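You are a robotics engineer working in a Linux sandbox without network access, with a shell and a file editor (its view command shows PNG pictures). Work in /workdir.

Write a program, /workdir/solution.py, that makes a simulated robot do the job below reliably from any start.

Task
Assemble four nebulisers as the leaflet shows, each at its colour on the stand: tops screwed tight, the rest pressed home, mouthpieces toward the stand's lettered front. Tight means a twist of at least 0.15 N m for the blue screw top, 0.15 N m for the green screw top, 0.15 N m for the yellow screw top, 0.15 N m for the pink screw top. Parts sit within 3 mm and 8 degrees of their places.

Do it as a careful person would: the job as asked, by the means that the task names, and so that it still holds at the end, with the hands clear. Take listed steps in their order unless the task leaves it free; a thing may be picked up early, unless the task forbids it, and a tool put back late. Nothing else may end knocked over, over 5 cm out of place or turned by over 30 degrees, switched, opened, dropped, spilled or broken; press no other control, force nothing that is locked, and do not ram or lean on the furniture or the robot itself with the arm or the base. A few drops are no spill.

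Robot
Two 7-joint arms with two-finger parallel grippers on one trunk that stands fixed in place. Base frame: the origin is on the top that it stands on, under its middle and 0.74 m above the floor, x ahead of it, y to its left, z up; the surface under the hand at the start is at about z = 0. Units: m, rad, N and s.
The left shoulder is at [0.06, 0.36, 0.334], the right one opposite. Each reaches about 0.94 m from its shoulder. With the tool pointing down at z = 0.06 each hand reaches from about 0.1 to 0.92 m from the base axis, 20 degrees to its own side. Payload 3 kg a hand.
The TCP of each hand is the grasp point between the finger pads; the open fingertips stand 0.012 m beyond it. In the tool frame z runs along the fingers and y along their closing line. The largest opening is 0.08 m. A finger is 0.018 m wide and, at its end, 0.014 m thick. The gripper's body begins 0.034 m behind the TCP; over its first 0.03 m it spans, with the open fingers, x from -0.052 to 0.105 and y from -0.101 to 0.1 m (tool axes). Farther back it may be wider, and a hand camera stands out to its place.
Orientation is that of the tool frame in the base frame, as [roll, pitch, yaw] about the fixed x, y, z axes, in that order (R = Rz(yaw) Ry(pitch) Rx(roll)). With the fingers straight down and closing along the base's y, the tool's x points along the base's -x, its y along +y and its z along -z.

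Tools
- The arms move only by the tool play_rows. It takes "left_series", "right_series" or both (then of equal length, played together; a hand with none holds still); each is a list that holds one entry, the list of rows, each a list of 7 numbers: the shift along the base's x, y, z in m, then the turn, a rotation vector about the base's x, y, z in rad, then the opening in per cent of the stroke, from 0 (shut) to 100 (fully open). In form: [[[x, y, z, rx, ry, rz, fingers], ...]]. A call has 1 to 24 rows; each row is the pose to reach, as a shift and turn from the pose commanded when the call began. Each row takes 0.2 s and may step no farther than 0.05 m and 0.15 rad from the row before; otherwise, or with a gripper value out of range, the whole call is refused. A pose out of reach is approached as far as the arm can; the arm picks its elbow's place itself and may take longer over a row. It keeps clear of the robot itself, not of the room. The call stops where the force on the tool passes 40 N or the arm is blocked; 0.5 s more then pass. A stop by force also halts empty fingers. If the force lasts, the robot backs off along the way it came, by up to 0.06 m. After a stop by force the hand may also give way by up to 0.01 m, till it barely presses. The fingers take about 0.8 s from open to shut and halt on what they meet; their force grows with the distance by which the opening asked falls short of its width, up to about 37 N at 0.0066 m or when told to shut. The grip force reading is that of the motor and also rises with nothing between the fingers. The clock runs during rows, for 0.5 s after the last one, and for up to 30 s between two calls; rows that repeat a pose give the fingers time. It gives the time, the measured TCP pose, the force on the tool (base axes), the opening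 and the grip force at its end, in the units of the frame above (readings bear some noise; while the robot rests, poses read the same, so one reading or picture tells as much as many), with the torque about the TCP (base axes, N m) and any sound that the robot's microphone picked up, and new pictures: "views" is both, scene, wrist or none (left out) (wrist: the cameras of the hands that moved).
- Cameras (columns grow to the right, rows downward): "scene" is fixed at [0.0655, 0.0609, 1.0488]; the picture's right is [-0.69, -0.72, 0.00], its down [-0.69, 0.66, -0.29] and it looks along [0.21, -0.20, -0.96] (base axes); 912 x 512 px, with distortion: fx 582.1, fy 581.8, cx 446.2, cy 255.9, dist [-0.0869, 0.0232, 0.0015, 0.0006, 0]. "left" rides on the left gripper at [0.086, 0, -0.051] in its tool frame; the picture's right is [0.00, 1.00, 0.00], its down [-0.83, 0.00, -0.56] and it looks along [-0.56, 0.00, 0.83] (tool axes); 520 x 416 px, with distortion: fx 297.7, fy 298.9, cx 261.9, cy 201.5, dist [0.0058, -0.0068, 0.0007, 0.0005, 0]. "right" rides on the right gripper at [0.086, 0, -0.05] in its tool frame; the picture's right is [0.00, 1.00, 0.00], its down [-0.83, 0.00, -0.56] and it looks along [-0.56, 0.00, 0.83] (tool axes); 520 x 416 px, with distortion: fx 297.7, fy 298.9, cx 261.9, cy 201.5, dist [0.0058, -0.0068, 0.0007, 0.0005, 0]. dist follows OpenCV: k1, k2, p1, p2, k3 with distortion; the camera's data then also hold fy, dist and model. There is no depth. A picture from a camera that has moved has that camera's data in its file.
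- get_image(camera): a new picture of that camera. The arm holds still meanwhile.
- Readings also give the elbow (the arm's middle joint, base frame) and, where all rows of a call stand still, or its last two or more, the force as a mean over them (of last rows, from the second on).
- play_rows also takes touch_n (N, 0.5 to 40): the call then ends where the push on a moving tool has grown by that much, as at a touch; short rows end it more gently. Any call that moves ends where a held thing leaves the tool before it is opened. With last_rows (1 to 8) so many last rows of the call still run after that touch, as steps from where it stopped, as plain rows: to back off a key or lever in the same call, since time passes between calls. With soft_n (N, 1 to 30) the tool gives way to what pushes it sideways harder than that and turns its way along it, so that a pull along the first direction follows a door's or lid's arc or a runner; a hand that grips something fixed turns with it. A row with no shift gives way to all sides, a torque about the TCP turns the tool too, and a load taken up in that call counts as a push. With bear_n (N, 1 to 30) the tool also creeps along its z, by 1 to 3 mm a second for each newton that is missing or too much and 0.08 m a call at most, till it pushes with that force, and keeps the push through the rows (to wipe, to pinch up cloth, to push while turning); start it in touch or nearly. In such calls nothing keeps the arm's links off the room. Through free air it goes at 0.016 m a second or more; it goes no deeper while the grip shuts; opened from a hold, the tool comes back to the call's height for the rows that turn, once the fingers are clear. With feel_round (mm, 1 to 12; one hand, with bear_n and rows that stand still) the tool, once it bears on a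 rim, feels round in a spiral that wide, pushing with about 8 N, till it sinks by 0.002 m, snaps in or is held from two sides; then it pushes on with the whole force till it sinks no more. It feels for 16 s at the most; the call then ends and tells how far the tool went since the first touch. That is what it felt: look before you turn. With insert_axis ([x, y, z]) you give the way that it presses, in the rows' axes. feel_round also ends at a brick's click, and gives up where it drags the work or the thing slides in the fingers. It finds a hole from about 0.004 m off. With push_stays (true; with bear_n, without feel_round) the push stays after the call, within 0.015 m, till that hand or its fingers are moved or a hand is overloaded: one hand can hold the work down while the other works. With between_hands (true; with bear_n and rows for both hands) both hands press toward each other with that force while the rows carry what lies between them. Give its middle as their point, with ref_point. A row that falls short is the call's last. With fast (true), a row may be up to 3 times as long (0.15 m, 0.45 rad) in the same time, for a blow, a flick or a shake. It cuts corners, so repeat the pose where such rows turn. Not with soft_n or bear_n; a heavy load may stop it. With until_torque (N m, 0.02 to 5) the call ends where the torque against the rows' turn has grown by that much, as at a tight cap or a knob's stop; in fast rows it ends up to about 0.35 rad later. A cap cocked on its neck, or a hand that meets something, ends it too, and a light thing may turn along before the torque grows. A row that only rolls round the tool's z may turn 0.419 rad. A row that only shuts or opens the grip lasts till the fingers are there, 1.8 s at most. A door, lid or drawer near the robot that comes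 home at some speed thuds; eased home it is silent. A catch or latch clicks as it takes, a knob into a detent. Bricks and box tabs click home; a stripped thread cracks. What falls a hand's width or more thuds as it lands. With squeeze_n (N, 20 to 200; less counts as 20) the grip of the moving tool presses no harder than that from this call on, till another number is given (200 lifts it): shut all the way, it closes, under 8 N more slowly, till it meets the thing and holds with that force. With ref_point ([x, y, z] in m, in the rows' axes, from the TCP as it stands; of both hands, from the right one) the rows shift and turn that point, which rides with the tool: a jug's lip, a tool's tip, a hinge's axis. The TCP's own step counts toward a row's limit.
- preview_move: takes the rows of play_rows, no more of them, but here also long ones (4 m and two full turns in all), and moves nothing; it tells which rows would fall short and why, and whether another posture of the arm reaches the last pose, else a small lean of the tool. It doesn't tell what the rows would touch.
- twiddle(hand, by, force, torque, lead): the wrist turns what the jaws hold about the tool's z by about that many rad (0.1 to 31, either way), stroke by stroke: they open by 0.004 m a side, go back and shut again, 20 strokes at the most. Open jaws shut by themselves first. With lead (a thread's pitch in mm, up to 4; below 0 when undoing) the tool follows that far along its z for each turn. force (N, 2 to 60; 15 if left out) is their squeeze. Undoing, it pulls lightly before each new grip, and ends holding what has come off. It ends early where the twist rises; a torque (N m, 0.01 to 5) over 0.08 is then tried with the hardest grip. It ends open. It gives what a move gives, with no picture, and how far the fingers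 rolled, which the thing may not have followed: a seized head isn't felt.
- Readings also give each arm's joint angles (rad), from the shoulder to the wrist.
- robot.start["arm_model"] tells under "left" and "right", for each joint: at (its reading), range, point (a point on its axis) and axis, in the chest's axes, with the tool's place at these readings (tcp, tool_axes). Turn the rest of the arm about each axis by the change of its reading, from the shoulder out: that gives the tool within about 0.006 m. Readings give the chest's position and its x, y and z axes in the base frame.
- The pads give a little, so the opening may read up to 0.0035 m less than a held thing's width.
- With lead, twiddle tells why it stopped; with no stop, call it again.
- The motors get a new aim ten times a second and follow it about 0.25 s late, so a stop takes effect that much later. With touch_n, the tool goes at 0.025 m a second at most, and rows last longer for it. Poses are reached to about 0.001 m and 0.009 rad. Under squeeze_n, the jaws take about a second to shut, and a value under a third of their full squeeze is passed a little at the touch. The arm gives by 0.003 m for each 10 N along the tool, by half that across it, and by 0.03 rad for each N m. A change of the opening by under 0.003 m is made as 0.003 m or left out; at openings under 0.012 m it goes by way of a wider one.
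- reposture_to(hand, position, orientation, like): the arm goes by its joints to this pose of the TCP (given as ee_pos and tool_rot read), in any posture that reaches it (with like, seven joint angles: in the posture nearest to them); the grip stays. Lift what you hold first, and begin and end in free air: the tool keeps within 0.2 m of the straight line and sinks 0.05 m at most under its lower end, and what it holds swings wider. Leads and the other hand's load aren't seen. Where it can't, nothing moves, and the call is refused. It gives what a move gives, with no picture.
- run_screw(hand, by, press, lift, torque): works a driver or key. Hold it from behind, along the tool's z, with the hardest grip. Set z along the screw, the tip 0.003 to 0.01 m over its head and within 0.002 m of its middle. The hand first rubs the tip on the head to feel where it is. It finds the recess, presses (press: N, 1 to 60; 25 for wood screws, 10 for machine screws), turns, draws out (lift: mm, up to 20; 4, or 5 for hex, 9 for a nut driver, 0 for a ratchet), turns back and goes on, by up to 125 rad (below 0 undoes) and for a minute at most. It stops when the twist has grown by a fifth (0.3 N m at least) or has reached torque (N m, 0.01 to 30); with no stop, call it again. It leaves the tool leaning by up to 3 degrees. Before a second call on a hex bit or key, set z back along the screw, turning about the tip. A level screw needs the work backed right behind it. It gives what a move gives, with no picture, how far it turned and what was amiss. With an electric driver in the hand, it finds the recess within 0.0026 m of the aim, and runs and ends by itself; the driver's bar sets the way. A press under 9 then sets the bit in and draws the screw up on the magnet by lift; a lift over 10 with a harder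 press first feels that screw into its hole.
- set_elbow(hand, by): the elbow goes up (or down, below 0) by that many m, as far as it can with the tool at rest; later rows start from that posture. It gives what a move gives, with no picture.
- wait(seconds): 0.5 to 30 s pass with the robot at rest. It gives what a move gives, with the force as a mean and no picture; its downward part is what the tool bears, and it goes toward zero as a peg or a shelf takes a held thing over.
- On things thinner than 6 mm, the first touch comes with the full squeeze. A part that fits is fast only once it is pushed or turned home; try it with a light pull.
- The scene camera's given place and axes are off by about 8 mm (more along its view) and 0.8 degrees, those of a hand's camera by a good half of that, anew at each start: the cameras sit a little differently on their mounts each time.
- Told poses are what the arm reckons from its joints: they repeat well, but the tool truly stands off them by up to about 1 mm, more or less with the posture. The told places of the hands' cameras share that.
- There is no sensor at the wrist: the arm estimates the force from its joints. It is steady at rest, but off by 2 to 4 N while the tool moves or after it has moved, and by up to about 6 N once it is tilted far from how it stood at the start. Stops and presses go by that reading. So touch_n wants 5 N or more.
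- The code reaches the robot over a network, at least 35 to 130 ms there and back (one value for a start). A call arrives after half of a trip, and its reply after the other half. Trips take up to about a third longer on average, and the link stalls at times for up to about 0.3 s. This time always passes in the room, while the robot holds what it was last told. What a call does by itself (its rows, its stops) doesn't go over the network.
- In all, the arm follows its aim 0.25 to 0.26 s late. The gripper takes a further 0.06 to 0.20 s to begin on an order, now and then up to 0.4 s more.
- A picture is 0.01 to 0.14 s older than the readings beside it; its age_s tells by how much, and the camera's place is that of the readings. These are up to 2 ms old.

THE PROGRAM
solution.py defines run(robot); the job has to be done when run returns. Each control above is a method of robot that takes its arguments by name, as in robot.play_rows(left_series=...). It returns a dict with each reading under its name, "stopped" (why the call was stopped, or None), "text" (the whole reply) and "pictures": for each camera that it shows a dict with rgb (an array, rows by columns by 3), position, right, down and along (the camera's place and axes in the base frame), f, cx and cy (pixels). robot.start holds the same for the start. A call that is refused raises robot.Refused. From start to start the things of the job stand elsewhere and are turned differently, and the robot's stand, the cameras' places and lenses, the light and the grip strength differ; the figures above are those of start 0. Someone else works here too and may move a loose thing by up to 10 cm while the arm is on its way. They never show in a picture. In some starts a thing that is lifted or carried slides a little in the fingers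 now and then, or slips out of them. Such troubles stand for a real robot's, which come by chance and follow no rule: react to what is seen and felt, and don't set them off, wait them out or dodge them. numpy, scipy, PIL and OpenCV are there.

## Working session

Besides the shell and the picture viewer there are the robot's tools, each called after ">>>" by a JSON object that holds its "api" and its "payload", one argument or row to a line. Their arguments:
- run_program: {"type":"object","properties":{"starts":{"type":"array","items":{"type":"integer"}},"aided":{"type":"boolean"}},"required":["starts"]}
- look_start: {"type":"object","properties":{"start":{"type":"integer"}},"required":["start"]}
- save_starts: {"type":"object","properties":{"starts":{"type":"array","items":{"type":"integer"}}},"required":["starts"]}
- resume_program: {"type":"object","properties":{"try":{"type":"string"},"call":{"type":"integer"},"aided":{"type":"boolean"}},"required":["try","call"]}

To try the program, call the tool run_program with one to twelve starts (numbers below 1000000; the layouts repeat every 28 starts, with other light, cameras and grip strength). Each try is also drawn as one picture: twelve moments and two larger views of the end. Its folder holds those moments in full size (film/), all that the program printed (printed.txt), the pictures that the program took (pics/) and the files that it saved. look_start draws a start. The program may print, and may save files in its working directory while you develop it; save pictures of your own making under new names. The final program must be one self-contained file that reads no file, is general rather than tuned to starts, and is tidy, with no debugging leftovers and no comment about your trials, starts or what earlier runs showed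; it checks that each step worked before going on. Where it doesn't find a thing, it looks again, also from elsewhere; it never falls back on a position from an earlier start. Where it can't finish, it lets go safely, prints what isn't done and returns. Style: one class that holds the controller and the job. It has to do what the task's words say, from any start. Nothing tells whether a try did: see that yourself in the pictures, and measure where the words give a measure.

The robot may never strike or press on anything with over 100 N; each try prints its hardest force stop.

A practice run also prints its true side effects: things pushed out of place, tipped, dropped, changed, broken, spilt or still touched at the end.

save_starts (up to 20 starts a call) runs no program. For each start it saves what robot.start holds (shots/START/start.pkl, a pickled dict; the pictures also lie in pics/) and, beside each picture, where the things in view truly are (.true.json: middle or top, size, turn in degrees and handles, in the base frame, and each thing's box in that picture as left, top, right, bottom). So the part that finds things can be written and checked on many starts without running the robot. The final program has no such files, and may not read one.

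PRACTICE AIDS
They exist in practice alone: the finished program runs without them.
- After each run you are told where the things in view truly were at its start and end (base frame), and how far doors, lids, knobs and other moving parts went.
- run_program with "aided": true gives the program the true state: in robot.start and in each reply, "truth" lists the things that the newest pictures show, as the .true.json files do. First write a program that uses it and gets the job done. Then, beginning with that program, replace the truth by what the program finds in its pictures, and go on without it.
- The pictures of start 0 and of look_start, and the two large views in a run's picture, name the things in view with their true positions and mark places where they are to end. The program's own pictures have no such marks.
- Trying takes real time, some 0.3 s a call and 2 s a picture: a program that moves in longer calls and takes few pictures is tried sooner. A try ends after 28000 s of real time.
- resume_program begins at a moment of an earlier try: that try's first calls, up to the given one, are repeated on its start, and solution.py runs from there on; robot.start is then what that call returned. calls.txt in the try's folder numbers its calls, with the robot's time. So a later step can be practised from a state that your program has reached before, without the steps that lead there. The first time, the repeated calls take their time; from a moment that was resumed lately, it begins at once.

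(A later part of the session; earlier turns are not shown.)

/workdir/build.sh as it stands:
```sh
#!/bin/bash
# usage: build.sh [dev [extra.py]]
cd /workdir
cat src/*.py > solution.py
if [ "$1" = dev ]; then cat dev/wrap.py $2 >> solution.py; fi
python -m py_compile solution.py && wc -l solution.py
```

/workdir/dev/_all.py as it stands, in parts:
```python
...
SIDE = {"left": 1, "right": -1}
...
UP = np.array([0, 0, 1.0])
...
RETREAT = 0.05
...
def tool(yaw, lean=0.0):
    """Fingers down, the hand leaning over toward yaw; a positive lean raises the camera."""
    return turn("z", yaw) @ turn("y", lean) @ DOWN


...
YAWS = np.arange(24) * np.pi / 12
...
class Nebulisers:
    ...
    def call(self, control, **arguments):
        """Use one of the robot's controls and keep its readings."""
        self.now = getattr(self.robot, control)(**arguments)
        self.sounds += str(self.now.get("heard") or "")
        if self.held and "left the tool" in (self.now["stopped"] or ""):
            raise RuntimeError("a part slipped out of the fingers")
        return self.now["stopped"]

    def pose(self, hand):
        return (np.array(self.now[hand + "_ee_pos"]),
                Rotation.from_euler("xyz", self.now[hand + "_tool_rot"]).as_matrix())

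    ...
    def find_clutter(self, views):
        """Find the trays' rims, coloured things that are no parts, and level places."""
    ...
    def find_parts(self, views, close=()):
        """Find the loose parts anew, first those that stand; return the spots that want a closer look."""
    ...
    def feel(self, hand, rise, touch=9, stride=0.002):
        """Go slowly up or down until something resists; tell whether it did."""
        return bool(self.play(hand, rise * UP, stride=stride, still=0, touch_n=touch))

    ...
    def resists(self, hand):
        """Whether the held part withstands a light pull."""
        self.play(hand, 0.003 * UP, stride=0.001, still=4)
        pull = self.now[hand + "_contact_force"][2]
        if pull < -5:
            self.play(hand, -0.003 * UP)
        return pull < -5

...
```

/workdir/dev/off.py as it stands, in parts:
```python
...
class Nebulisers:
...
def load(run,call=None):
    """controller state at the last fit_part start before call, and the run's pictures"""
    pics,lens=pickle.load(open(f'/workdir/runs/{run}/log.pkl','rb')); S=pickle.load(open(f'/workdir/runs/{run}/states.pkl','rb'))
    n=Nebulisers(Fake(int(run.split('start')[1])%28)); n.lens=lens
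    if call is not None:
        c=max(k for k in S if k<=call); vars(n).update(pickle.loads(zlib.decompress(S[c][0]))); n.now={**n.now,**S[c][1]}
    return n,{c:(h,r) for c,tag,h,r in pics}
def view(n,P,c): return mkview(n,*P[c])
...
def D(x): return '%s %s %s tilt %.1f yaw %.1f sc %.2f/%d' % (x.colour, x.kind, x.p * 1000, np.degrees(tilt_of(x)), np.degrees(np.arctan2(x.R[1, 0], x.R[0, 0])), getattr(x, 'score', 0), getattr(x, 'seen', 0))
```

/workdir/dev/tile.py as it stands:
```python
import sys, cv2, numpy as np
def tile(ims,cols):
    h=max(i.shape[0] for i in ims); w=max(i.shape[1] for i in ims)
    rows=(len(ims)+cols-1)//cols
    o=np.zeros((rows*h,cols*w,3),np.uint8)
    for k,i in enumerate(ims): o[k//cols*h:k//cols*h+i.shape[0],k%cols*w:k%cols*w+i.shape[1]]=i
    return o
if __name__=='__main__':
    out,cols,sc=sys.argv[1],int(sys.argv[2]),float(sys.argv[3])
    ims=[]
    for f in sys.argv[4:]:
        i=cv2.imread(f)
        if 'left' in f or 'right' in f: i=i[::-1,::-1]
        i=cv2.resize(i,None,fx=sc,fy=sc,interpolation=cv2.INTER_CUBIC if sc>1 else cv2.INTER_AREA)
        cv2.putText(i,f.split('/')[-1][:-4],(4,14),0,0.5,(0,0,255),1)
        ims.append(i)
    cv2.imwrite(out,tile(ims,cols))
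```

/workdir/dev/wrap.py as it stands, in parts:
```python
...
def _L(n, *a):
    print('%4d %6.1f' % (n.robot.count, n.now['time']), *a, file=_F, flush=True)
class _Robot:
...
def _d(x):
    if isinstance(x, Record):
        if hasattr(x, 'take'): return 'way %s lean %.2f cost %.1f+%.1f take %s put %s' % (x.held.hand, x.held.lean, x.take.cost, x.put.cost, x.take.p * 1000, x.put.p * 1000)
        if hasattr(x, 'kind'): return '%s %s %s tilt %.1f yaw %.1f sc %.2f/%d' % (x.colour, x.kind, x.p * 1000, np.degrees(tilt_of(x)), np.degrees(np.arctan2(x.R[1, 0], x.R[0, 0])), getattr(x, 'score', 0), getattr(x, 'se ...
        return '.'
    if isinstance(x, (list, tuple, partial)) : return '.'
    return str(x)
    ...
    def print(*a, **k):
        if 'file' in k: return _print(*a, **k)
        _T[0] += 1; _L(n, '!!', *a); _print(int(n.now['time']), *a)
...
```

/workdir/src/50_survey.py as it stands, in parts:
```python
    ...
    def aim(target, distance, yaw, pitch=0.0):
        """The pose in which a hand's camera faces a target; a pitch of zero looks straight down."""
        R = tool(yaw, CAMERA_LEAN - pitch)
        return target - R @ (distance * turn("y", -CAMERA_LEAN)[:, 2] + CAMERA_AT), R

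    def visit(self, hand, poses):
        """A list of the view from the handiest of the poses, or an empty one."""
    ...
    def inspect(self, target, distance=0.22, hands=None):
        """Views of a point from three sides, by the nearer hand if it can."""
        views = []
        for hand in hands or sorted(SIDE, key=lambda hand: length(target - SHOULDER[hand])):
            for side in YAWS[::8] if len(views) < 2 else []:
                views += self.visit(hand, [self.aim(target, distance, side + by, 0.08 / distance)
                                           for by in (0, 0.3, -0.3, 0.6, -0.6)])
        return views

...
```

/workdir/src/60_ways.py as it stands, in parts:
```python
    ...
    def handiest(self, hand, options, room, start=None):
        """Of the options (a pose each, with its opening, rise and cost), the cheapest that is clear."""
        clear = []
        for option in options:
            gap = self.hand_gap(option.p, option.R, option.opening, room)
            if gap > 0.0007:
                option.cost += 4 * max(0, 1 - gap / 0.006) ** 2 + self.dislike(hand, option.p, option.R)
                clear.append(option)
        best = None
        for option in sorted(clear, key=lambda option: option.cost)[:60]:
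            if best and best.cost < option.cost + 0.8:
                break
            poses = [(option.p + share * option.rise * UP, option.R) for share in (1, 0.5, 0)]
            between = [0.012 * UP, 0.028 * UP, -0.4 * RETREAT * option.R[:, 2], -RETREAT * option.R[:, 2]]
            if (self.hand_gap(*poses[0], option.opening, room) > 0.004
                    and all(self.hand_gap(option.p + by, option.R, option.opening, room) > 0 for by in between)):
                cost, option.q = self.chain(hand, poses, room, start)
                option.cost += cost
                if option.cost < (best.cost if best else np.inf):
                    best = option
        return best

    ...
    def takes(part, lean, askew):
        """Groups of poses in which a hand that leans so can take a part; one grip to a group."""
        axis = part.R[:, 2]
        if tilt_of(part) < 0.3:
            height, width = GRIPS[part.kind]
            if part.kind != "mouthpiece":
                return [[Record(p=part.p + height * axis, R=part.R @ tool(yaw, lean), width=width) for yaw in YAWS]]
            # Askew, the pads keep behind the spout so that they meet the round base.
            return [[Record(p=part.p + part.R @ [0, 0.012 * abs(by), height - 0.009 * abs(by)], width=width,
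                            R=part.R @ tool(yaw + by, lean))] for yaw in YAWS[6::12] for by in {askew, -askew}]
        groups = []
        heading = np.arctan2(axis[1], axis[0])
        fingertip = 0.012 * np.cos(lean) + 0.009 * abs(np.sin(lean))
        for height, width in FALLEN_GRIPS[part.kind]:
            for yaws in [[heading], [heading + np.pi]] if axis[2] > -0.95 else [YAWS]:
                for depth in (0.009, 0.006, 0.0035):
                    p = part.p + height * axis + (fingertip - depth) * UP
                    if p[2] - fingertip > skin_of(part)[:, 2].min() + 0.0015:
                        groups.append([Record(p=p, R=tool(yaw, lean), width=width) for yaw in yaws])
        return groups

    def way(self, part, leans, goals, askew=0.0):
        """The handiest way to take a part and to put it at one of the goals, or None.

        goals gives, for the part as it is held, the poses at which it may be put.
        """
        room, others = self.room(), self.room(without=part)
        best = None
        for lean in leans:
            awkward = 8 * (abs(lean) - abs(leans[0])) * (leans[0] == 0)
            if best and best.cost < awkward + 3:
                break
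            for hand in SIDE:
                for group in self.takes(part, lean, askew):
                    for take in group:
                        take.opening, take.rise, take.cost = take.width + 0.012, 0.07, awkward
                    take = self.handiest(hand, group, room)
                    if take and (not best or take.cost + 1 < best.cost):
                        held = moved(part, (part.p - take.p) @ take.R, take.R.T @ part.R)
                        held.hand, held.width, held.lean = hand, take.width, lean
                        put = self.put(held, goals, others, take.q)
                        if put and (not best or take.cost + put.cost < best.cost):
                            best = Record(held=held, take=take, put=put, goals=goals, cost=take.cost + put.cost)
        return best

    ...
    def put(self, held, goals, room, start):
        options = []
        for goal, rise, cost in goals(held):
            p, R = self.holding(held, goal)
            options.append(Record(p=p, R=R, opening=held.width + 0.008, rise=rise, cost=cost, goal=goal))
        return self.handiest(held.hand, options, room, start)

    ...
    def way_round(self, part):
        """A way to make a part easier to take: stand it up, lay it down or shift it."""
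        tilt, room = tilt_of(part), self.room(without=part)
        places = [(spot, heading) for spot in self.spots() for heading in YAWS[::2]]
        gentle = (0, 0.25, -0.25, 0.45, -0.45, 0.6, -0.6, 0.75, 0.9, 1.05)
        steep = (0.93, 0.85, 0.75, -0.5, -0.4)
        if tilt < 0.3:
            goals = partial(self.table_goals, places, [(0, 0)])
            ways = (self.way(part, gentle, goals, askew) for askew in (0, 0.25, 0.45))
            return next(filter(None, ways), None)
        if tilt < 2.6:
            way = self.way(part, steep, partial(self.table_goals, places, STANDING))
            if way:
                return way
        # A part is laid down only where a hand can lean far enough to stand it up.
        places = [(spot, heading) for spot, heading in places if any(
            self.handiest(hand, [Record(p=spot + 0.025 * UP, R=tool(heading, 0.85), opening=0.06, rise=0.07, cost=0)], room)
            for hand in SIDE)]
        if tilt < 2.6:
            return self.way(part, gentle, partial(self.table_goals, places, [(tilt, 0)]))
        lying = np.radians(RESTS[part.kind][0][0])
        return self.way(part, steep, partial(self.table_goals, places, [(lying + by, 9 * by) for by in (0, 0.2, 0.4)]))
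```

>>> {"api": "resume_program", "payload": {
  "try": "027_start7",
  "call": 389,
  "aided": true
}}

```text
start 7: the program ran to its end; ended at 564 s after 28 calls; force stops 0; side effects: none; picture: runs/029_start7/film.png
truly, at the start (base frame, m): nebuliser stand middle [0.275, -0.05, 0.017], turned -90.0 degrees; jet cone middle [0.114, -0.463, 0.019], turned -170.0 degrees; jet cone middle [0.263, 0.37, 0.023], turned -88.0 degrees; jet cone middle [0.355, -0.455, 0.023], turned -90.0 degrees; jet cone middle [0.342, 0.252, 0.023], turned -88.0 degrees; blue nebuliser cup middle [0.34, 0.312, 0.025], turned -88.0 degrees; blue screw top middle [0.415, 0.315, 0.024], turned -88.0 degrees; blue valve chamber middle [0.43, -0.275, 0.024], turned -90.0 degrees; blue mouthpiece middle [0.259, 0.249, 0.03], turned -88.0 degrees; green nebuliser cup middle [0.355, -0.335, 0.025], turned -90.0 degrees; green screw top middle [0.43, -0.395, 0.024], turned -90.0 degrees; green valve chamber middle [0.344, 0.192, 0.024], turned -88.0 degrees; green mouthpiece middle [0.273, -0.275, 0.03], turned -90.0 degrees; yellow nebuliser cup middle [0.417, 0.255, 0.025], turned -88.0 degrees; yellow screw top middle [0.265, 0.31, 0.024], turned -88.0 degrees; yellow valve chamber middle [0.355, -0.275, 0.024], turned -90.0 degrees
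truly, at the end (base frame, m): nebuliser stand middle [0.275, -0.05, 0.017], turned -90.0 degrees; jet cone middle [0.114, -0.463, 0.019], turned -170.0 degrees; jet cone middle [0.276, 0.064, 0.059], turned -73.0 degrees; blue nebuliser cup middle [0.276, 0.064, 0.043], turned -89.0 degrees; blue screw top middle [0.415, 0.315, 0.024], turned -88.0 degrees; blue mouthpiece middle [0.259, 0.249, 0.03], turned -88.0 degrees; green nebuliser cup middle [0.276, -0.012, 0.043], turned -30.0 degrees; green screw top middle [0.43, -0.395, 0.024], turned -90.0 degrees; green valve chamber middle [0.344, 0.192, 0.024], turned -88.0 degrees; yellow screw top middle [0.265, 0.31, 0.024], turned -88.0 degrees; yellow infant mask middle [0.43, -0.455, 0.027], turned -90.0 degrees; pink nebuliser cup middle [0.277, -0.164, 0.043], turned 93.0 degrees; pink screw top middle [0.28, -0.335, 0.024], turned -90.0 degrees; pink valve chamber middle [0.269, 0.19, 0.024], turned -88.0 degrees; pink infant mask middle [0.413, 0.375, 0.027], turned -88.0 degrees; teal pyjama top middle [0.14, -0.664, 0.031], its own corners (two of the hem, then the upper outer ends) [[0.07, -0.667, 0.002], [0.131, -0.666, 0.002], [0.17, -0.761, 0.001], [0.083, -0.584, 0.005]], the middle of its top edge [0.224, -0.663, 0.003], 19% lying open
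```

```bash
cd /workdir; cat runs/029*/trace.txt | cut -c1-900
```

```text
cost 0.6657386230105158 [-0.6 -0.1 -0.4  2.9 -0.1  1.3  0. ]
-56 0.9 0 [66.1 46.2 36.3 26.4 16.5  6.6 -3.2] right hand would fall short: row 5, 6, 7 (row 5: the arm would meet the robot's body; short by 0.009 m and 0.0 rad; no clear posture reaches the last pose from here)
-56 0.9 0.07 [68.6 48.7 38.7 28.8 18.9  8.9 -1. ] right hand would fall short: row 5, 6, 7 (row 5: the arm would meet the robot's body; short by 0.004 m and 0.0 rad; no clear posture reaches the last pose from here)
-56 0.75 0 [ 52.3  32.3  22.3  12.3   2.3  -7.7 -17.6] right hand would fall short: row 3, 4, 5, 6, 7 (row 3: the arm would meet the robot's body; short by 0.005 m and 0.0 rad; no clear posture reaches the last pose from here)
-90 0.75 0 [ 55.1  35.2  25.2  15.2   5.3  -4.6 -14.5] right hand would fall short: row 3, 4, 5, 6, 7 (row 3: the arm would meet the robot's body; short by 0.005 m and 0.0 rad; no clear posture reaches the last pose from here)
-20 0.75 0 [   58.7    38.9    28.9    19.      9.2    -0.7 -1000. ] right hand would fall short: row 3, 4, 5, 6, 7 (row 3: joint 4 at its end (1 is at the shoulder); short by 0.006 m and 0.0 rad; no clear posture reaches the last pose from here)
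-56 0.6 0 [ 37.1  17.1   7.2  -2.8 -12.8 -22.7 -32.7] right hand would fall short: row 2, 3, 4, 5, 6, 7 (row 2: joint 4 at its end (1 is at the shoulder); short by 0.019 m and 0.0 rad; no clear posture reaches the last pose from here)
0.02 0.07 True [-0.8  0.2  0.1] 48.499478178766516 [-0.62, -0.07, -0.43, 2.94, -0.08, 1.17, 0.01] 
0 0.07 True [ 0.5 -0.4  0. ] 29.324137852546674 [-0.63, -0.11, -0.43, 3.0, -0.1, 1.16, 0.03] 
0 0.04 True [-0.4  0.1 -0.1] 29.126171837683373 [-0.61, 0.04, -0.42, 2.98, -0.03, 1.02, -0.03] 
-0.005 0.04 True [ 0.1  0.2 -0.3] 24.558862595133068 [-0.61, 0.03, -0.42, 3.0, -0.03, 1.01, -0.02] 
-0.01 0.04 False [ 1.8 -2.9 -0.2] 23.539026327175556 [-0.61, 0.03, -0.42, 3.0, -0.03, 1.01, -0.02] 
-0.015 0.04 False [ 4.2 -7.3 -0.2] 23.539026327175556 [-0.61, 0.03, -0.42, 3.0, -0.03, 1.01, -0.02] 
-0.02 0.04 False [  6.5 -11.7  -0.2] 23.539026327175556 [-0.61, 0.03, -0.42, 3.0, -0.03, 1.01, -0.02] 
```

```bash
cd /workdir; python - <<'E'
p='src/60_ways.py'; s=open(p).read()
s=s.replace('''                return [[Record(p=part.p + height * axis, R=part.R @ tool(yaw, lean), width=width) for yaw in YAWS]]
''','''                # A hand that leans far may also take it with the fingertips alone.
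                return [[Record(p=part.p + (height - back) * axis - back * R[:, 2], R=R, width=width)
                         for R in part.R @ tool(YAWS, lean)] for back in {0, 0.005 * (lean > 0.7)}]
''')
s=s.replace('''            between = [0.012 * UP, 0.028 * UP, -0.4 * RETREAT * option.R[:, 2], -RETREAT * option.R[:, 2]]
''','''            between = [0.012 * UP, 0.028 * UP] + [-share * option.retreat * option.R[:, 2] for share in (0.4, 1)]
''')
s=s.replace('''"""Of the options (a pose each, with its opening, rise and cost), the cheapest that is clear."""''','''"""Of the options (a pose each, with its opening, rise, retreat and cost), the cheapest that is clear."""''')
s=s.replace("take.opening, take.rise, take.cost = take.width + 0.012, 0.07, awkward","take.opening, take.rise, take.retreat, take.cost = take.width + 0.012, 0.07, 0, awkward")
s=s.replace("options.append(Record(p=p, R=R, opening=held.width + 0.008, rise=rise, cost=cost, goal=goal))","options.append(Record(p=p, R=R, opening=held.width + 0.008, rise=rise, retreat=RETREAT, cost=cost))")
s=s.replace('''        places = [(spot, heading) for spot, heading in places if any(
            self.handiest(hand, [Record(p=spot + 0.025 * UP, R=tool(heading, 0.85), opening=0.06, rise=0.07, cost=0)], room)
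            for hand in SIDE)]''','''        leaning = partial(Record, opening=0.06, rise=0.07, retreat=0, cost=0)
        places = [(spot, heading) for spot, heading in places if any(
            self.handiest(hand, [leaning(p=spot + 0.025 * UP, R=tool(heading, 0.85))], room) for hand in SIDE)]''')
open(p,'w').write(s)
p='src/50_survey.py'; s=open(p).read()
s=s.replace('''            for side in YAWS[::8] if len(views) < 2 else []:
                views += self.visit(hand, [self.aim(target, distance, side + by, 0.08 / distance)
                                           for by in (0, 0.3, -0.3, 0.6, -0.6)])
''','''            for away, pitch in ((distance, 0.08 / distance), (distance, -0.3), (1.4 * distance, 0.8)):
                for side in YAWS[::8]:
                    if len(views) < 3:
                        views += self.visit(hand, [self.aim(target, away, side + by, pitch)
                                                   for by in (0, 0.3, -0.3, 0.6, -0.6)])
''')
open(p,'w').write(s)
E
cat > /tmp/t4.py <<'E'
exec(open('/workdir/dev/off.py').read())
exec(open('/workdir/dev/wrap.py').read().split('def _d(x)')[1].join(['def _d(x)','']).split('def _truth')[0])
run='027_start7'
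n,P=load(run,389); n.fast=set()
V=[view(n,P,c) for c in P if 353<c<=389][:10]
n.find_parts(V); n.find_clutter(V)
cone=[p for p in n.parts if p.kind=='cone'][0]; print(D(cone))
t=time.time(); w=n.way_round(cone); print(_d(w),time.time()-t)
E
python /tmp/t4.py
cat > /tmp/e.py <<'E'
_MAXT = 6
_press = Nebulisers.press
def _p(n, hand):
    if len(n.seated) == 0:
        _L(n, 'TEST before', n.resists(hand), n.now[hand + '_contact_force']); n.feel(hand, -0.008)
    r = _press(n, hand)
    if len(n.seated) == 0:
        n.call('wait', seconds=0.5); _L(n, 'TEST wait', n.now[hand + '_contact_force'], n.pose(hand)[0] * 1000)
        _L(n, 'TEST after', n.resists(hand), n.now[hand + '_contact_force'], n.pose(hand)[0] * 1000)
    return r
Nebulisers.press = _p
E
./build.sh dev /tmp/e.py
```

```text
white cone [ 113.77 -461.83    3.  ] tilt 0.0 yaw 0.0 sc 0.76/107
way right lean 0.90 cost 13.0+4.3 take [ 115.73 -465.22   39.11] put [390.    93.92  36.11] 1.8929443359375
1648 solution.py
```

>>> {"api": "run_program", "payload": {
  "starts": [0,7,10,13,20,25],
  "aided": true
}}

```text
start 0: the program ran to its end; ended at 949 s after 608 calls; force stops 15, the hardest at 208 N; side effects: none; picture: runs/030_start0/film.png
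truly, at the start (base frame, m): nebuliser stand middle [0.236, -0.189, 0.017], turned 159.0 degrees; jet cone middle [0.28, -0.495, 0.023], turned -90.0 degrees; jet cone middle [0.268, 0.23, 0.023], turned -93.0 degrees; jet cone middle [0.355, -0.555, 0.023], turned -90.0 degrees; jet cone middle [0.335, 0.106, 0.023], turned -93.0 degrees; blue nebuliser cup middle [0.339, 0.166, 0.025], turned -93.0 degrees; blue screw top middle [0.414, 0.161, 0.024], turned -93.0 degrees; blue valve chamber middle [0.43, -0.375, 0.024], turned -90.0 degrees; blue mouthpiece middle [0.253, 0.111, 0.03], turned -93.0 degrees; green nebuliser cup middle [0.355, -0.435, 0.025], turned -90.0 degrees; green screw top middle [0.43, -0.495, 0.024], turned -90.0 degrees; green valve chamber middle [0.332, 0.046, 0.024], turned -93.0 degrees; green mouthpiece middle [0.273, -0.375, 0.03], turned -90.0 degrees; yellow nebuliser cup middle [0.41, 0.101, 0.025], turned -93.0 degrees; yellow screw top middle [0.264, 0.17, 0.024], turned -93.0 degrees; yellow valve chamber middle [0.355, -0.375, 0.024], turned -90.0 degrees
truly, at the end (base frame, m): nebuliser stand middle [0.236, -0.189, 0.017], turned 159.0 degrees; jet cone middle [0.341, -0.231, 0.059], turned 69.0 degrees; jet cone middle [0.268, 0.23, 0.023], turned -93.0 degrees; jet cone middle [0.355, -0.555, 0.023], turned -90.0 degrees; jet cone middle [0.335, 0.106, 0.023], turned -93.0 degrees; blue nebuliser cup middle [0.342, -0.23, 0.043], turned -129.0 degrees; blue screw top middle [0.414, 0.161, 0.024], turned -93.0 degrees; blue valve chamber middle [0.43, -0.375, 0.024], turned -90.0 degrees; blue mouthpiece middle [0.253, 0.111, 0.03], turned -93.0 degrees; green nebuliser cup middle [0.271, -0.204, 0.043], turned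 9.0 degrees; green screw top middle [0.43, -0.495, 0.024], turned -90.0 degrees; green valve chamber middle [0.332, 0.046, 0.024], turned -93.0 degrees; green mouthpiece middle [0.273, -0.375, 0.03], turned -90.0 degrees; yellow nebuliser cup middle [0.199, -0.177, 0.043], turned 111.0 degrees; yellow screw top middle [0.264, 0.17, 0.024], turned -93.0 degrees; yellow valve chamber middle [0.355, -0.375, 0.024], turned -90.0 degrees
393 blue cup: the arm was stopped on its way
467 blue cup: the arm was stopped on its way
470 blue cup: the arm was stopped on its way
474 blue cup: the arm was stopped on its way
477 blue cup: the arm was stopped on its way
911 green cone: the arm was stopped on its way
915 green cone: the arm was stopped on its way
918 green cone: the arm was stopped on its way
922 green cone: the arm was stopped on its way
925 green cone: the arm was stopped on its way
929 green cone: the arm was stopped on its way
932 green cone: the arm was stopped on its way
936 green cone: the arm was stopped on its way
939 green cone: the arm was stopped on its way
942 green cone: the arm was stopped on its way
944 not done: green cone, yellow cone, pink cone, blue top, green top, yellow top, pink top, blue valve, green valve, yellow valve, pink valve, blue mouthpiece, green mouthpiece, yellow mask, pink mask

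start 7: the program ran to its end; ended at 887 s after 616 calls; force stops 0; side effects: none; picture: runs/030_start7/film.png
truly, at the start (base frame, m): nebuliser stand middle [0.275, -0.05, 0.017], turned -90.0 degrees; jet cone middle [0.114, -0.463, 0.019], turned -170.0 degrees; jet cone middle [0.263, 0.37, 0.023], turned -88.0 degrees; jet cone middle [0.355, -0.455, 0.023], turned -90.0 degrees; jet cone middle [0.342, 0.252, 0.023], turned -88.0 degrees; blue nebuliser cup middle [0.34, 0.312, 0.025], turned -88.0 degrees; blue screw top middle [0.415, 0.315, 0.024], turned -88.0 degrees; blue valve chamber middle [0.43, -0.275, 0.024], turned -90.0 degrees; blue mouthpiece middle [0.259, 0.249, 0.03], turned -88.0 degrees; green nebuliser cup middle [0.355, -0.335, 0.025], turned -90.0 degrees; green screw top middle [0.43, -0.395, 0.024], turned -90.0 degrees; green valve chamber middle [0.344, 0.192, 0.024], turned -88.0 degrees; green mouthpiece middle [0.273, -0.275, 0.03], turned -90.0 degrees; yellow nebuliser cup middle [0.417, 0.255, 0.025], turned -88.0 degrees; yellow screw top middle [0.265, 0.31, 0.024], turned -88.0 degrees; yellow valve chamber middle [0.355, -0.275, 0.024], turned -90.0 degrees
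truly, at the end (base frame, m): nebuliser stand middle [0.275, -0.05, 0.017], turned -90.0 degrees; jet cone middle [0.114, -0.463, 0.019], turned -170.0 degrees; jet cone middle [0.277, -0.012, 0.059], turned 47.0 degrees; jet cone middle [0.277, -0.089, 0.059], turned -30.0 degrees; jet cone middle [0.276, 0.064, 0.059], turned -103.0 degrees; blue nebuliser cup middle [0.277, 0.064, 0.043], turned -89.0 degrees; blue screw top middle [0.415, 0.315, 0.024], turned -88.0 degrees; blue valve chamber middle [0.43, -0.275, 0.024], turned -90.0 degrees; blue mouthpiece middle [0.259, 0.249, 0.03], turned -88.0 degrees; green nebuliser cup middle [0.277, -0.012, 0.043], turned -30.0 degrees; green screw top middle [0.43, -0.395, 0.024], turned -90.0 degrees; green valve chamber middle [0.344, 0.192, 0.024], turned -88.0 degrees; green mouthpiece middle [0.273, -0.275, 0.03], turned -90.0 degrees; yellow nebuliser cup middle [0.277, -0.088, 0.043], turned -179.0 degrees; yellow screw top middle [0.265, 0.31, 0.024], turned -88.0 degrees; yellow valve chamber middle [0.355, -0.275, 0.024], turned -90.0 degrees
286 pink cup: a pose is out of reach
553 pink cone: a part is not where it was
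595 pink cone: the part is out of reach
669 pink cone: a part is not where it was
711 pink cone: the part is out of reach
788 pink cone: a part is not where it was
830 pink cone: the part is out of reach

start 10: the program ran to its end; ended at 2646 s after 1564 calls; force stops 0; side effects: none; picture: runs/030_start10/film.png
truly, at the start (base frame, m): nebuliser stand middle [0.282, 0.053, 0.017], turned -89.0 degrees; jet cone middle [0.178, -0.317, 0.019], turned -8.0 degrees; jet cone middle [0.262, 0.449, 0.023], turned -88.0 degrees; jet cone middle [0.355, -0.355, 0.023], turned -90.0 degrees; jet cone middle [0.341, 0.331, 0.023], turned -88.0 degrees; blue nebuliser cup middle [0.339, 0.391, 0.025], turned -88.0 degrees; blue screw top middle [0.414, 0.393, 0.024], turned -88.0 degrees; blue valve chamber middle [0.43, -0.175, 0.024], turned -90.0 degrees; blue mouthpiece middle [0.259, 0.328, 0.03], turned -88.0 degrees; green nebuliser cup middle [0.355, -0.235, 0.025], turned -90.0 degrees; green screw top middle [0.43, -0.295, 0.024], turned -90.0 degrees; green valve chamber middle [0.343, 0.271, 0.024], turned -88.0 degrees; green mouthpiece middle [0.265, -0.157, 0.017], turned -75.0 degrees; yellow nebuliser cup middle [0.416, 0.333, 0.025], turned -88.0 degrees; yellow screw top middle [0.264, 0.389, 0.024], turned -88.0 degrees; yellow valve chamber middle [0.355, -0.175, 0.024], turned -90.0 degrees
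truly, at the end (base frame, m): nebuliser stand middle [0.279, 0.053, 0.017], turned -89.0 degrees; blue nebuliser cup middle [0.279, 0.167, 0.043], turned -177.0 degrees; blue screw top middle [0.279, 0.167, 0.072], turned -116.0 degrees; blue valve chamber middle [0.279, 0.167, 0.097], turned -119.0 degrees; blue mouthpiece middle [0.272, 0.167, 0.13], turned -90.0 degrees; green nebuliser cup middle [0.28, 0.091, 0.043], turned 147.0 degrees; green screw top middle [0.28, 0.091, 0.072], turned 162.0 degrees; green valve chamber middle [0.28, 0.091, 0.097], turned -117.0 degrees; green mouthpiece middle [0.401, -0.204, 0.018], turned 77.0 degrees; yellow nebuliser cup middle [0.282, 0.015, 0.043], turned 141.0 degrees; yellow screw top middle [0.282, 0.015, 0.072], turned 22.0 degrees; yellow valve chamber middle [0.282, 0.015, 0.097], turned -89.0 degrees; yellow infant mask middle [0.43, -0.356, 0.027], turned -89.0 degrees; pink nebuliser cup middle [0.283, -0.061, 0.043], turned -105.0 degrees; pink screw top middle [0.283, -0.061, 0.072], turned 152.0 degrees; pink valve chamber middle [0.283, -0.061, 0.097], turned -117.0 degrees
484 yellow cone: a part is not where it was
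1754 green mouthpiece: there is no clear way for the arm
1834 green mouthpiece: there is no clear way for the arm
1909 green mouthpiece: there is no clear way for the arm
2029 green mouthpiece: a part is not where it was
2237 green mouthpiece: the part is not to be seen
2443 green mouthpiece: the part is not to be seen

start 13: the program ran to its end; ended at 1833 s after 1117 calls; force stops 0; side effects: none; picture: runs/030_start13/film.png
truly, at the start (base frame, m): nebuliser stand middle [0.287, -0.043, 0.017], turned -90.0 degrees; jet cone middle [0.249, 0.365, 0.023], turned -84.0 degrees; jet cone middle [0.355, -0.455, 0.023], turned -90.0 degrees; jet cone middle [0.337, 0.255, 0.023], turned -84.0 degrees; blue nebuliser cup middle [0.331, 0.314, 0.025], turned -84.0 degrees; blue screw top middle [0.405, 0.323, 0.024], turned -84.0 degrees; blue valve chamber middle [0.43, -0.275, 0.024], turned -90.0 degrees; blue mouthpiece middle [0.255, 0.245, 0.03], turned -84.0 degrees; green nebuliser cup middle [0.355, -0.335, 0.025], turned -90.0 degrees; green screw top middle [0.43, -0.395, 0.024], turned -90.0 degrees; green valve chamber middle [0.344, 0.195, 0.024], turned -84.0 degrees; green mouthpiece middle [0.265, -0.268, 0.017], turned -52.0 degrees; yellow nebuliser cup middle [0.412, 0.263, 0.025], turned -84.0 degrees; yellow screw top middle [0.256, 0.306, 0.024], turned -84.0 degrees; yellow valve chamber middle [0.355, -0.275, 0.024], turned -90.0 degrees; yellow infant mask middle [0.43, -0.455, 0.027], turned -90.0 degrees
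truly, at the end (base frame, m): nebuliser stand middle [0.285, -0.044, 0.017], turned -90.0 degrees; blue nebuliser cup middle [0.287, 0.07, 0.043], turned -117.0 degrees; blue screw top middle [0.287, 0.07, 0.072], turned 154.0 degrees; blue valve chamber middle [0.287, 0.07, 0.097], turned -152.0 degrees; blue mouthpiece middle [0.28, 0.07, 0.13], turned -91.0 degrees; green nebuliser cup middle [0.287, -0.006, 0.043], turned -70.0 degrees; green screw top middle [0.287, -0.006, 0.072], turned -103.0 degrees; green valve chamber middle [0.287, -0.006, 0.097], turned -174.0 degrees; green mouthpiece middle [0.265, -0.268, 0.017], turned -52.0 degrees; yellow nebuliser cup middle [0.286, -0.082, 0.043], turned 156.0 degrees; yellow screw top middle [0.286, -0.082, 0.072], turned -177.0 degrees; yellow valve chamber middle [0.286, -0.082, 0.097], turned -105.0 degrees; yellow infant mask middle [0.43, -0.455, 0.027], turned -90.0 degrees; pink nebuliser cup middle [0.286, -0.158, 0.043], turned 178.0 degrees; pink screw top middle [0.286, -0.158, 0.072], turned 170.0 degrees; pink valve chamber middle [0.286, -0.158, 0.097], turned -142.0 degrees
662 green top: a part is not where it was
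1395 green mouthpiece: the part is out of reach
1463 green mouthpiece: the part is out of reach
1538 green mouthpiece: the part is out of reach
1612 green mouthpiece: the part is out of reach
1688 green mouthpiece: the part is out of reach
1759 green mouthpiece: the part is out of reach

start 20: the program ran to its end; ended at 1732 s after 1098 calls; force stops 1, the hardest at 43 N; side effects: none; picture: runs/030_start20/film.png
truly, at the start (base frame, m): nebuliser stand middle [0.286, -0.01, 0.017], turned -167.0 degrees; jet cone middle [0.263, -0.121, 0.019], turned 43.0 degrees; jet cone middle [0.355, -0.355, 0.023], turned -90.0 degrees; jet cone middle [0.332, 0.285, 0.023], turned -95.0 degrees; blue nebuliser cup middle [0.337, 0.344, 0.025], turned -95.0 degrees; blue screw top middle [0.412, 0.338, 0.024], turned -95.0 degrees; blue valve chamber middle [0.43, -0.175, 0.024], turned -90.0 degrees; green nebuliser cup middle [0.355, -0.235, 0.025], turned -90.0 degrees; green screw top middle [0.43, -0.295, 0.024], turned -90.0 degrees; green valve chamber middle [0.327, 0.225, 0.024], turned -95.0 degrees; green mouthpiece middle [0.273, -0.175, 0.03], turned -90.0 degrees; yellow nebuliser cup middle [0.407, 0.278, 0.025], turned -95.0 degrees; yellow valve chamber middle [0.355, -0.175, 0.024], turned -90.0 degrees; yellow infant mask middle [0.43, -0.355, 0.027], turned -90.0 degrees; pink nebuliser cup middle [0.172, -0.312, 0.021], turned -66.0 degrees; pink screw top middle [0.28, -0.235, 0.024], turned -90.0 degrees
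truly, at the end (base frame, m): nebuliser stand middle [0.286, -0.011, 0.017], turned -167.0 degrees; blue nebuliser cup middle [0.398, 0.012, 0.043], turned -152.0 degrees; blue screw top middle [0.398, 0.012, 0.072], turned 39.0 degrees; blue valve chamber middle [0.398, 0.012, 0.097], turned 104.0 degrees; blue mouthpiece middle [0.396, 0.019, 0.13], turned -168.0 degrees; green nebuliser cup middle [0.324, -0.005, 0.043], turned 180.0 degrees; green screw top middle [0.324, -0.005, 0.072], turned 105.0 degrees; green valve chamber middle [0.324, -0.005, 0.097], turned -156.0 degrees; green mouthpiece middle [0.322, 0.002, 0.13], turned -167.0 degrees; yellow nebuliser cup middle [0.25, -0.022, 0.043], turned 73.0 degrees; yellow screw top middle [0.25, -0.022, 0.072], turned -87.0 degrees; yellow valve chamber middle [0.25, -0.022, 0.097], turned 177.0 degrees; yellow infant mask middle [0.25, -0.022, 0.127], turned 178.0 degrees; pink nebuliser cup middle [0.176, -0.039, 0.043], turned -175.0 degrees; pink screw top middle [0.176, -0.039, 0.072], turned -168.0 degrees; pink valve chamber middle [0.176, -0.039, 0.097], turned 99.0 degrees
230 yellow cup: a part is not where it was
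377 pink cup: there is no clear way for the arm
1522 green mouthpiece: a part is not where it was

start 25: the program ran to its end; ended at 769 s after 532 calls; force stops 10, the hardest at 261 N; side effects: none; picture: runs/030_start25/film.png
truly, at the start (base frame, m): nebuliser stand middle [0.24, -0.005, 0.017], turned 167.0 degrees; jet cone middle [0.23, -0.219, 0.019], turned -163.0 degrees; jet cone middle [0.218, 0.376, 0.023], turned -93.0 degrees; jet cone middle [0.305, -0.455, 0.023], turned -90.0 degrees; jet cone middle [0.287, 0.253, 0.023], turned -93.0 degrees; blue nebuliser cup middle [0.29, 0.313, 0.025], turned -93.0 degrees; blue screw top middle [0.365, 0.309, 0.024], turned -93.0 degrees; blue valve chamber middle [0.38, -0.275, 0.024], turned -90.0 degrees; blue mouthpiece middle [0.204, 0.257, 0.03], turned -93.0 degrees; green nebuliser cup middle [0.305, -0.335, 0.025], turned -90.0 degrees; green screw top middle [0.38, -0.395, 0.024], turned -90.0 degrees; green valve chamber middle [0.284, 0.193, 0.024], turned -93.0 degrees; green mouthpiece middle [0.223, -0.275, 0.03], turned -90.0 degrees; yellow nebuliser cup middle [0.362, 0.249, 0.025], turned -93.0 degrees; yellow screw top middle [0.215, 0.317, 0.024], turned -93.0 degrees; yellow valve chamber middle [0.305, -0.275, 0.024], turned -90.0 degrees
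truly, at the end (base frame, m): nebuliser stand middle [0.239, -0.006, 0.017], turned 167.0 degrees; jet cone middle [0.35, -0.034, 0.059], turned 3.0 degrees; jet cone middle [0.202, 0.0, 0.059], turned 29.0 degrees; jet cone middle [0.128, 0.017, 0.059], turned 8.0 degrees; jet cone middle [0.276, -0.017, 0.059], turned -106.0 degrees; blue nebuliser cup middle [0.35, -0.034, 0.043], turned -121.0 degrees; blue screw top middle [0.365, 0.31, 0.024], turned -96.0 degrees; blue valve chamber middle [0.38, -0.275, 0.024], turned -90.0 degrees; blue mouthpiece middle [0.204, 0.257, 0.03], turned -93.0 degrees; green nebuliser cup middle [0.276, -0.017, 0.043], turned -148.0 degrees; green screw top middle [0.38, -0.395, 0.024], turned -90.0 degrees; green valve chamber middle [0.284, 0.193, 0.024], turned -93.0 degrees; green mouthpiece middle [0.223, -0.275, 0.03], turned -90.0 degrees; yellow nebuliser cup middle [0.202, 0.0, 0.043], turned 120.0 degrees; yellow screw top middle [0.215, 0.317, 0.024], turned -93.0 degrees; yellow valve chamber middle [0.305, -0.275, 0.024], turned -90.0 degrees
349 pink cup: there is no clear way for the arm
679 blue top: the fingers missed the part
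736 blue top: the arm was stopped on its way
739 blue top: the arm was stopped on its way
743 blue top: the arm was stopped on its way
746 blue top: the arm was stopped on its way
749 blue top: the arm was stopped on its way
753 blue top: the arm was stopped on its way
756 blue top: the arm was stopped on its way
759 blue top: the arm was stopped on its way
763 blue top: the arm was stopped on its way
764 not done: blue top, green top, yellow top, pink top, blue valve, green valve, yellow valve, pink valve, blue mouthpiece, green mouthpiece, yellow mask, pink mask
```

```bash
cd /workdir; grep -n -B7 -A3 -m1 "stopped on its way" runs/030_start0/trace.txt | cut -c1-420; echo; grep -n "stopped" runs/030_start0/trace.txt | grep -v "touch_n" | cut -c1-330 | head -20; echo; grep TEST runs/030_start*/trace.txt | cut -c1-150
```

```text
27- [ 264.4  169.8   23.3]
28- [ 252.7  110.7   28.7]
29- [  -2.9  440.1   22. ]
30- [ 464.8 -485.1   11.7]
31- [ 448.   173.3   12.9]] ['pink mask [418.6 220.4   3. ] tilt 0.0 yaw -0.0 sc 0.66/561', 'pink top [ 280.9 -434.3    3. ] tilt 0.0 yaw -0.0 sc 0.65/419', 'yellow top [264.4 169.8   3. ] tilt 0.0 yaw -0.0 sc 0.64/486', 'blue mouthpiece [260.1 110.2   3. ] tilt 0.0 yaw -93.8 sc 0.62/523', 'white cone [ -2.9 440.1   3. ] tilt 0.0 yaw 0.0 sc 0.55/80']
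32- 231       other posture [-0.9, -0.35, 0.0, 2.5, 0.0, 1.0, -0.8] [-0.38, -0.24, 0.18, 2.61, -0.13, 0.84, -0.84]
33- 231  393.4    > reposture_to l [] [454.7 459.7 231.4] F [-0.6, -0.7, 2.4] w 0.0801 q7 -0.84 {'stopped': 'stopped (left hand): the force on the tool passed its limit at 208 N (the readings are from after the stop); t', 'stops so far': '1, the hardest at 208 N', 'stopped (left hand)': 'the force on the tool passed its limit at 208 N (the readings are from after the stop); the commanded pose is '}
34: 231  393.4 !! blue cup: the arm was stopped on its way
35- 267  435.1   doubts [[ 256.4   50.4   22.5]
36- [ 413.9  160.    23.3]
37- [ 263.9  170.1   23.3]

33: 231  393.4    > reposture_to l [] [454.7 459.7 231.4] F [-0.6, -0.7, 2.4] w 0.0801 q7 -0.84 {'stopped': 'stopped (left hand): the force on the tool passed its limit at 208 N (the readings are from after the stop); t', 'stops so far': '1, the hardest at 208 N', 'stopped (left hand)': 'the force on the tool passed its limit at
34: 231  393.4 !! blue cup: the arm was stopped on its way
42: 270  467.1    > reposture_to l [] [447.8 493.4 240.8] F [-2.3, 3.4, 1.0] w 0.0801 q7 -0.81 {'stopped': 'stopped (left hand): the force on the tool passed its limit at 88 N (the readings are from after the stop); th', 'stops so far': '2, the hardest at 208 N', 'stopped (left hand)': 'the force on the tool passed its limit at 
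43: 270  467.1 !! blue cup: the arm was stopped on its way
45: 273  470.6    > reposture_to l [] [448.2 491.6 241.1] F [0.1, -0.3, -1.5] w 0.0801 q7 -0.80 {'stopped': 'stopped (left hand): the force on the tool passed its limit at 56 N (the readings are from after the stop); th', 'stops so far': '3, the hardest at 208 N', 'stopped (left hand)': 'the force on the tool passed its limit at
46: 273  470.6 !! blue cup: the arm was stopped on its way
48: 276  474.0    > reposture_to l [] [448.3 489.3 242.9] F [-1.5, -0.6, 0.5] w 0.0801 q7 -0.79 {'stopped': 'stopped (left hand): the force on the tool passed its limit at 81 N (the readings are from after the stop); th', 'stops so far': '4, the hardest at 208 N', 'stopped (left hand)': 'the force on the tool passed its limit at
49: 276  474.0 !! blue cup: the arm was stopped on its way
51: 279  477.5    > reposture_to l [] [448.1 487.  244. ] F [-0.9, -0.1, -0.4] w 0.0801 q7 -0.78 {'stopped': 'stopped (left hand): the force on the tool passed its limit at 48 N (the readings are from after the stop); th', 'stops so far': '5, the hardest at 208 N', 'stopped (left hand)': 'the force on the tool passed its limit a
52: 279  477.5 !! blue cup: the arm was stopped on its way
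169: 562  911.3    > reposture_to l [] [455.6 501.6 234.8] F [-3.2, 2.0, 0.2] w 0.0253 q7 -0.97 {'stopped': 'stopped (left hand): the force on the tool passed its limit at 154 N (the readings are from after the stop); t', 'stops so far': '6, the hardest at 208 N', 'stopped (left hand)': 'the force on the tool passed its limit at
170: 562  911.3 !! green cone: the arm was stopped on its way
172: 565  915.3    > reposture_to l [] [455.8 500.7 235. ] F [-1.1, 1.3, -1.9] w 0.0796 q7 -0.97 {'stopped': 'stopped (left hand): the force on the tool passed its limit at 47 N (the readings are from after the stop); th', 'stops so far': '7, the hardest at 208 N', 'stopped (left hand)': 'the force on the tool passed its limit a
173: 565  915.3 !! green cone: the arm was stopped on its way
175: 568  918.8    > reposture_to l [] [455.7 499.6 235.4] F [-0.1, -0.7, -0.4] w 0.0796 q7 -0.96 {'stopped': 'stopped (left hand): the force on the tool passed its limit at 50 N (the readings are from after the stop); th', 'stops so far': '8, the hardest at 208 N', 'stopped (left hand)': 'the force on the tool passed its limit 
176: 568  918.8 !! green cone: the arm was stopped on its way
178: 571  922.2    > reposture_to l [] [456.5 498.8 235.6] F [0.5, 0.5, -0.1] w 0.0796 q7 -0.97 {'stopped': 'stopped (left hand): the force on the tool passed its limit at 55 N (the readings are from after the stop); th', 'stops so far': '9, the hardest at 208 N', 'stopped (left hand)': 'the force on the tool passed its limit at
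179: 571  922.2 !! green cone: the arm was stopped on its way
181: 574  925.7    > reposture_to l [] [456.4 497.6 235.7] F [-1.3, 0.9, -1.2] w 0.0796 q7 -0.96 {'stopped': 'stopped (left hand): the force on the tool passed its limit at 53 N (the readings are from after the stop); th', 'stops so far': '10, the hardest at 208 N', 'stopped (left hand)': 'the force on the tool passed its limit 
182: 574  925.7 !! green cone: the arm was stopped on its way

runs/030_start0/trace.txt: 401  679.9 TEST before False [-0.8, 0.2, -0.6]
runs/030_start0/trace.txt: 404  685.7 TEST wait [-1.7, 2.9, 28.6] [ 341.6 -231.8   50.1]
runs/030_start0/trace.txt: 405  687.7 TEST after False [-0.4, -0.3, 22.3] [ 341.6 -231.8   50. ]
runs/030_start10/trace.txt: 120  200.8 TEST before False [0.7, 0.3, -0.1]
runs/030_start10/trace.txt: 123  206.5 TEST wait [-3.0, -1.0, 30.7] [282.7 166.4  49.3]
runs/030_start10/trace.txt: 124  208.5 TEST after False [-0.4, -1.2, 15.8] [282.7 166.4  49.2]
runs/030_start13/trace.txt: 116  191.2 TEST before False [-0.6, -1.0, 1.4]
runs/030_start13/trace.txt: 119  196.7 TEST wait [-0.7, -4.0, 27.2] [289.1  71.   48.6]
runs/030_start13/trace.txt: 120  198.7 TEST after False [0.2, -1.4, 20.2] [289.1  70.9  48.6]
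runs/030_start20/trace.txt: 109  160.1 TEST before False [-1.6, 1.9, -2.4]
runs/030_start20/trace.txt: 112  165.5 TEST wait [-2.6, 2.1, 28.3] [397.2  14.1  50.1]
runs/030_start20/trace.txt: 113  167.4 TEST after False [0.0, 4.5, 20.4] [397.1  14.1  50.1]
runs/030_start25/trace.txt: 143  229.6 TEST before False [1.4, -0.1, 0.0]
runs/030_start25/trace.txt: 146  235.1 TEST wait [-1.1, -1.2, 28.0] [350.1 -33.1  49.8]
runs/030_start25/trace.txt: 147  237.0 TEST after False [0.5, 0.8, 18.2] [350.1 -33.1  49.8]
runs/030_start7/trace.txt: 113  167.5 TEST before False [1.5, 0.4, 0.7]
runs/030_start7/trace.txt: 116  173.0 TEST wait [-0.5, -2.6, 29.7] [277.   64.4  49.7]
runs/030_start7/trace.txt: 117  175.0 TEST after False [0.9, -0.1, 21.5] [277.   64.4  49.7]
```

```bash
cd /workdir; grep -n -B12 -A8 -m1 "fingers missed" runs/030_start25/trace.txt | cut -c1-420
```

```text
157- 433  643.8   sight_stand True None stand [237.3  -7.9  20.8] tilt 0.0 yaw 167.1 sc 0.90/171
158- 433  643.8   sight_stand True None stand [237.1  -8.   21.5] tilt 0.0 yaw 167.1 sc 0.95/397
159- 434  648.0    > play_rows r ['touch_n'] [128.3  17.6  76.8] F [-0.1, -0.1, 2.0] w 0.0123 q7 0.57 {'stopped': 'stopped in row 17 (right hand): the force on the tool changed by as much as was asked; the commanded pose now ', 'stopped in row 17 (right hand)': "the force on the tool changed by as much as was asked; the commanded pose now lies on the row's line, as far a"}
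160- 434  648.0   insert True proud -0.5
161- 437  652.6 == cone pink
162- 438  652.6   sight_stand True None stand [237.3  -8.   21.5] tilt 0.0 yaw 167.1 sc 0.96/289
163- 438  652.6   judge white cone [127.5  17.2  38.9] tilt 0.6 yaw 167.1 sc 0.77/70 off [-0.1 -0.1 -0.5] truth-est [ 0.6 -0.   1.1] z [0.04, 0.078] yaw 8.0 tilt 0
164- 438  652.6 == top blue
165- 438  652.6   way way left lean 0.00 cost 2.3+0.8 take [364.7 306.7  37. ] put [347.  -33.2  89.5] 
166- 449  670.0   refit off 2.1 blue top [365.6 307.9   1.5] tilt 0.0 yaw -0.0 sc 0.68/134 truth-est [-0.6  1.1  2.3] z [0.004, 0.044] yaw -93.0 tilt 0
167- 451  671.1   refit off 0.7 blue top [365.7 307.8   0.8] tilt 0.0 yaw -0.0 sc 0.70/136 truth-est [-0.7  1.2  2.9] z [0.004, 0.044] yaw -93.0 tilt 0
168- 457  678.4    > play_rows l [] [366.  307.6  35.9] F [0.3, 0.8, 3.7] w 0.0262 q7 -1.89 {'stopped': 'stopped in row 1 (left hand): the force on the tool passed its limit at 43 N (the readings are from after the ', 'stops so far': '1, the hardest at 43 N', 'stopped in row 1 (left hand)': 'the force on the tool passed its limit at 43 N (the readings are from after the stop); the commanded pose is n'}
169: 458  679.2 !! blue top: the fingers missed the part
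170- 494  720.9 stock cpu 10 None stand [239.1  -8.4  21.6] tilt 0.0 yaw 166.8 sc 0.82/1539 missing [] {'left': array([-1.2,  0.8,  7.4,  0.2, -0. ,  0. ,  0.1,  0.5, -1.4, -0.4]), 'right': array([-3.5,  4.2, -6. ,  0.2,  0.6, -0.3,  0. , -0.3, -0.4, -0.3])} ymas:0.89 pmas:0.87 yval:0.87 ptop:0.85 pval:0.81 gtop:0.79 ytop:0.78 bmou:0.78 gmou:0.77 bval:0.75 gval:0.70 btop:0.69
171- 494  720.9 == top blue
172- 494  720.9   way way left lean 0.00 cost 2.3+0.6 take [365.4 308.4  37. ] put [348.6 -34.2  89.6] 
173- 498       other posture [0.18, -0.15, -0.02, 3.01, -0.01, 0.29, -1.66] [-0.54, -0.29, -0.02, 2.66, -0.02, 0.77, -1.06]
174- 498  736.2    > reposture_to l [] [400.8 574.7 233.9] F [-3.3, 0.0, 1.0] w 0.0343 q7 -1.06 {'stopped': 'stopped (left hand): the force on the tool passed its limit at 261 N (the readings are from after the stop); t', 'stops so far': '2, the hardest at 261 N', 'stopped (left hand)': 'the force on the tool passed its limit at 261 N (the readings are from after the stop); the commanded pose is '}
175- 498  736.2 !! blue top: the arm was stopped on its way
176- 501       other posture [0.6, -0.38, 0.64, 2.66, -0.57, 0.66, -1.48] [-0.53, -0.28, -0.03, 2.66, -0.0, 0.78, -1.05]
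177- 501  739.9    > reposture_to l [] [402.  574.7 234.5] F [-0.7, 0.2, 2.2] w 0.0798 q7 -1.05 {'stopped': 'stopped (left hand): the force on the tool passed its limit at 49 N (the readings are from after the stop); th', 'stops so far': '3, the hardest at 261 N', 'stopped (left hand)': 'the force on the tool passed its limit at 49 N (the readings are from after the stop); the commanded pose is n'}
```

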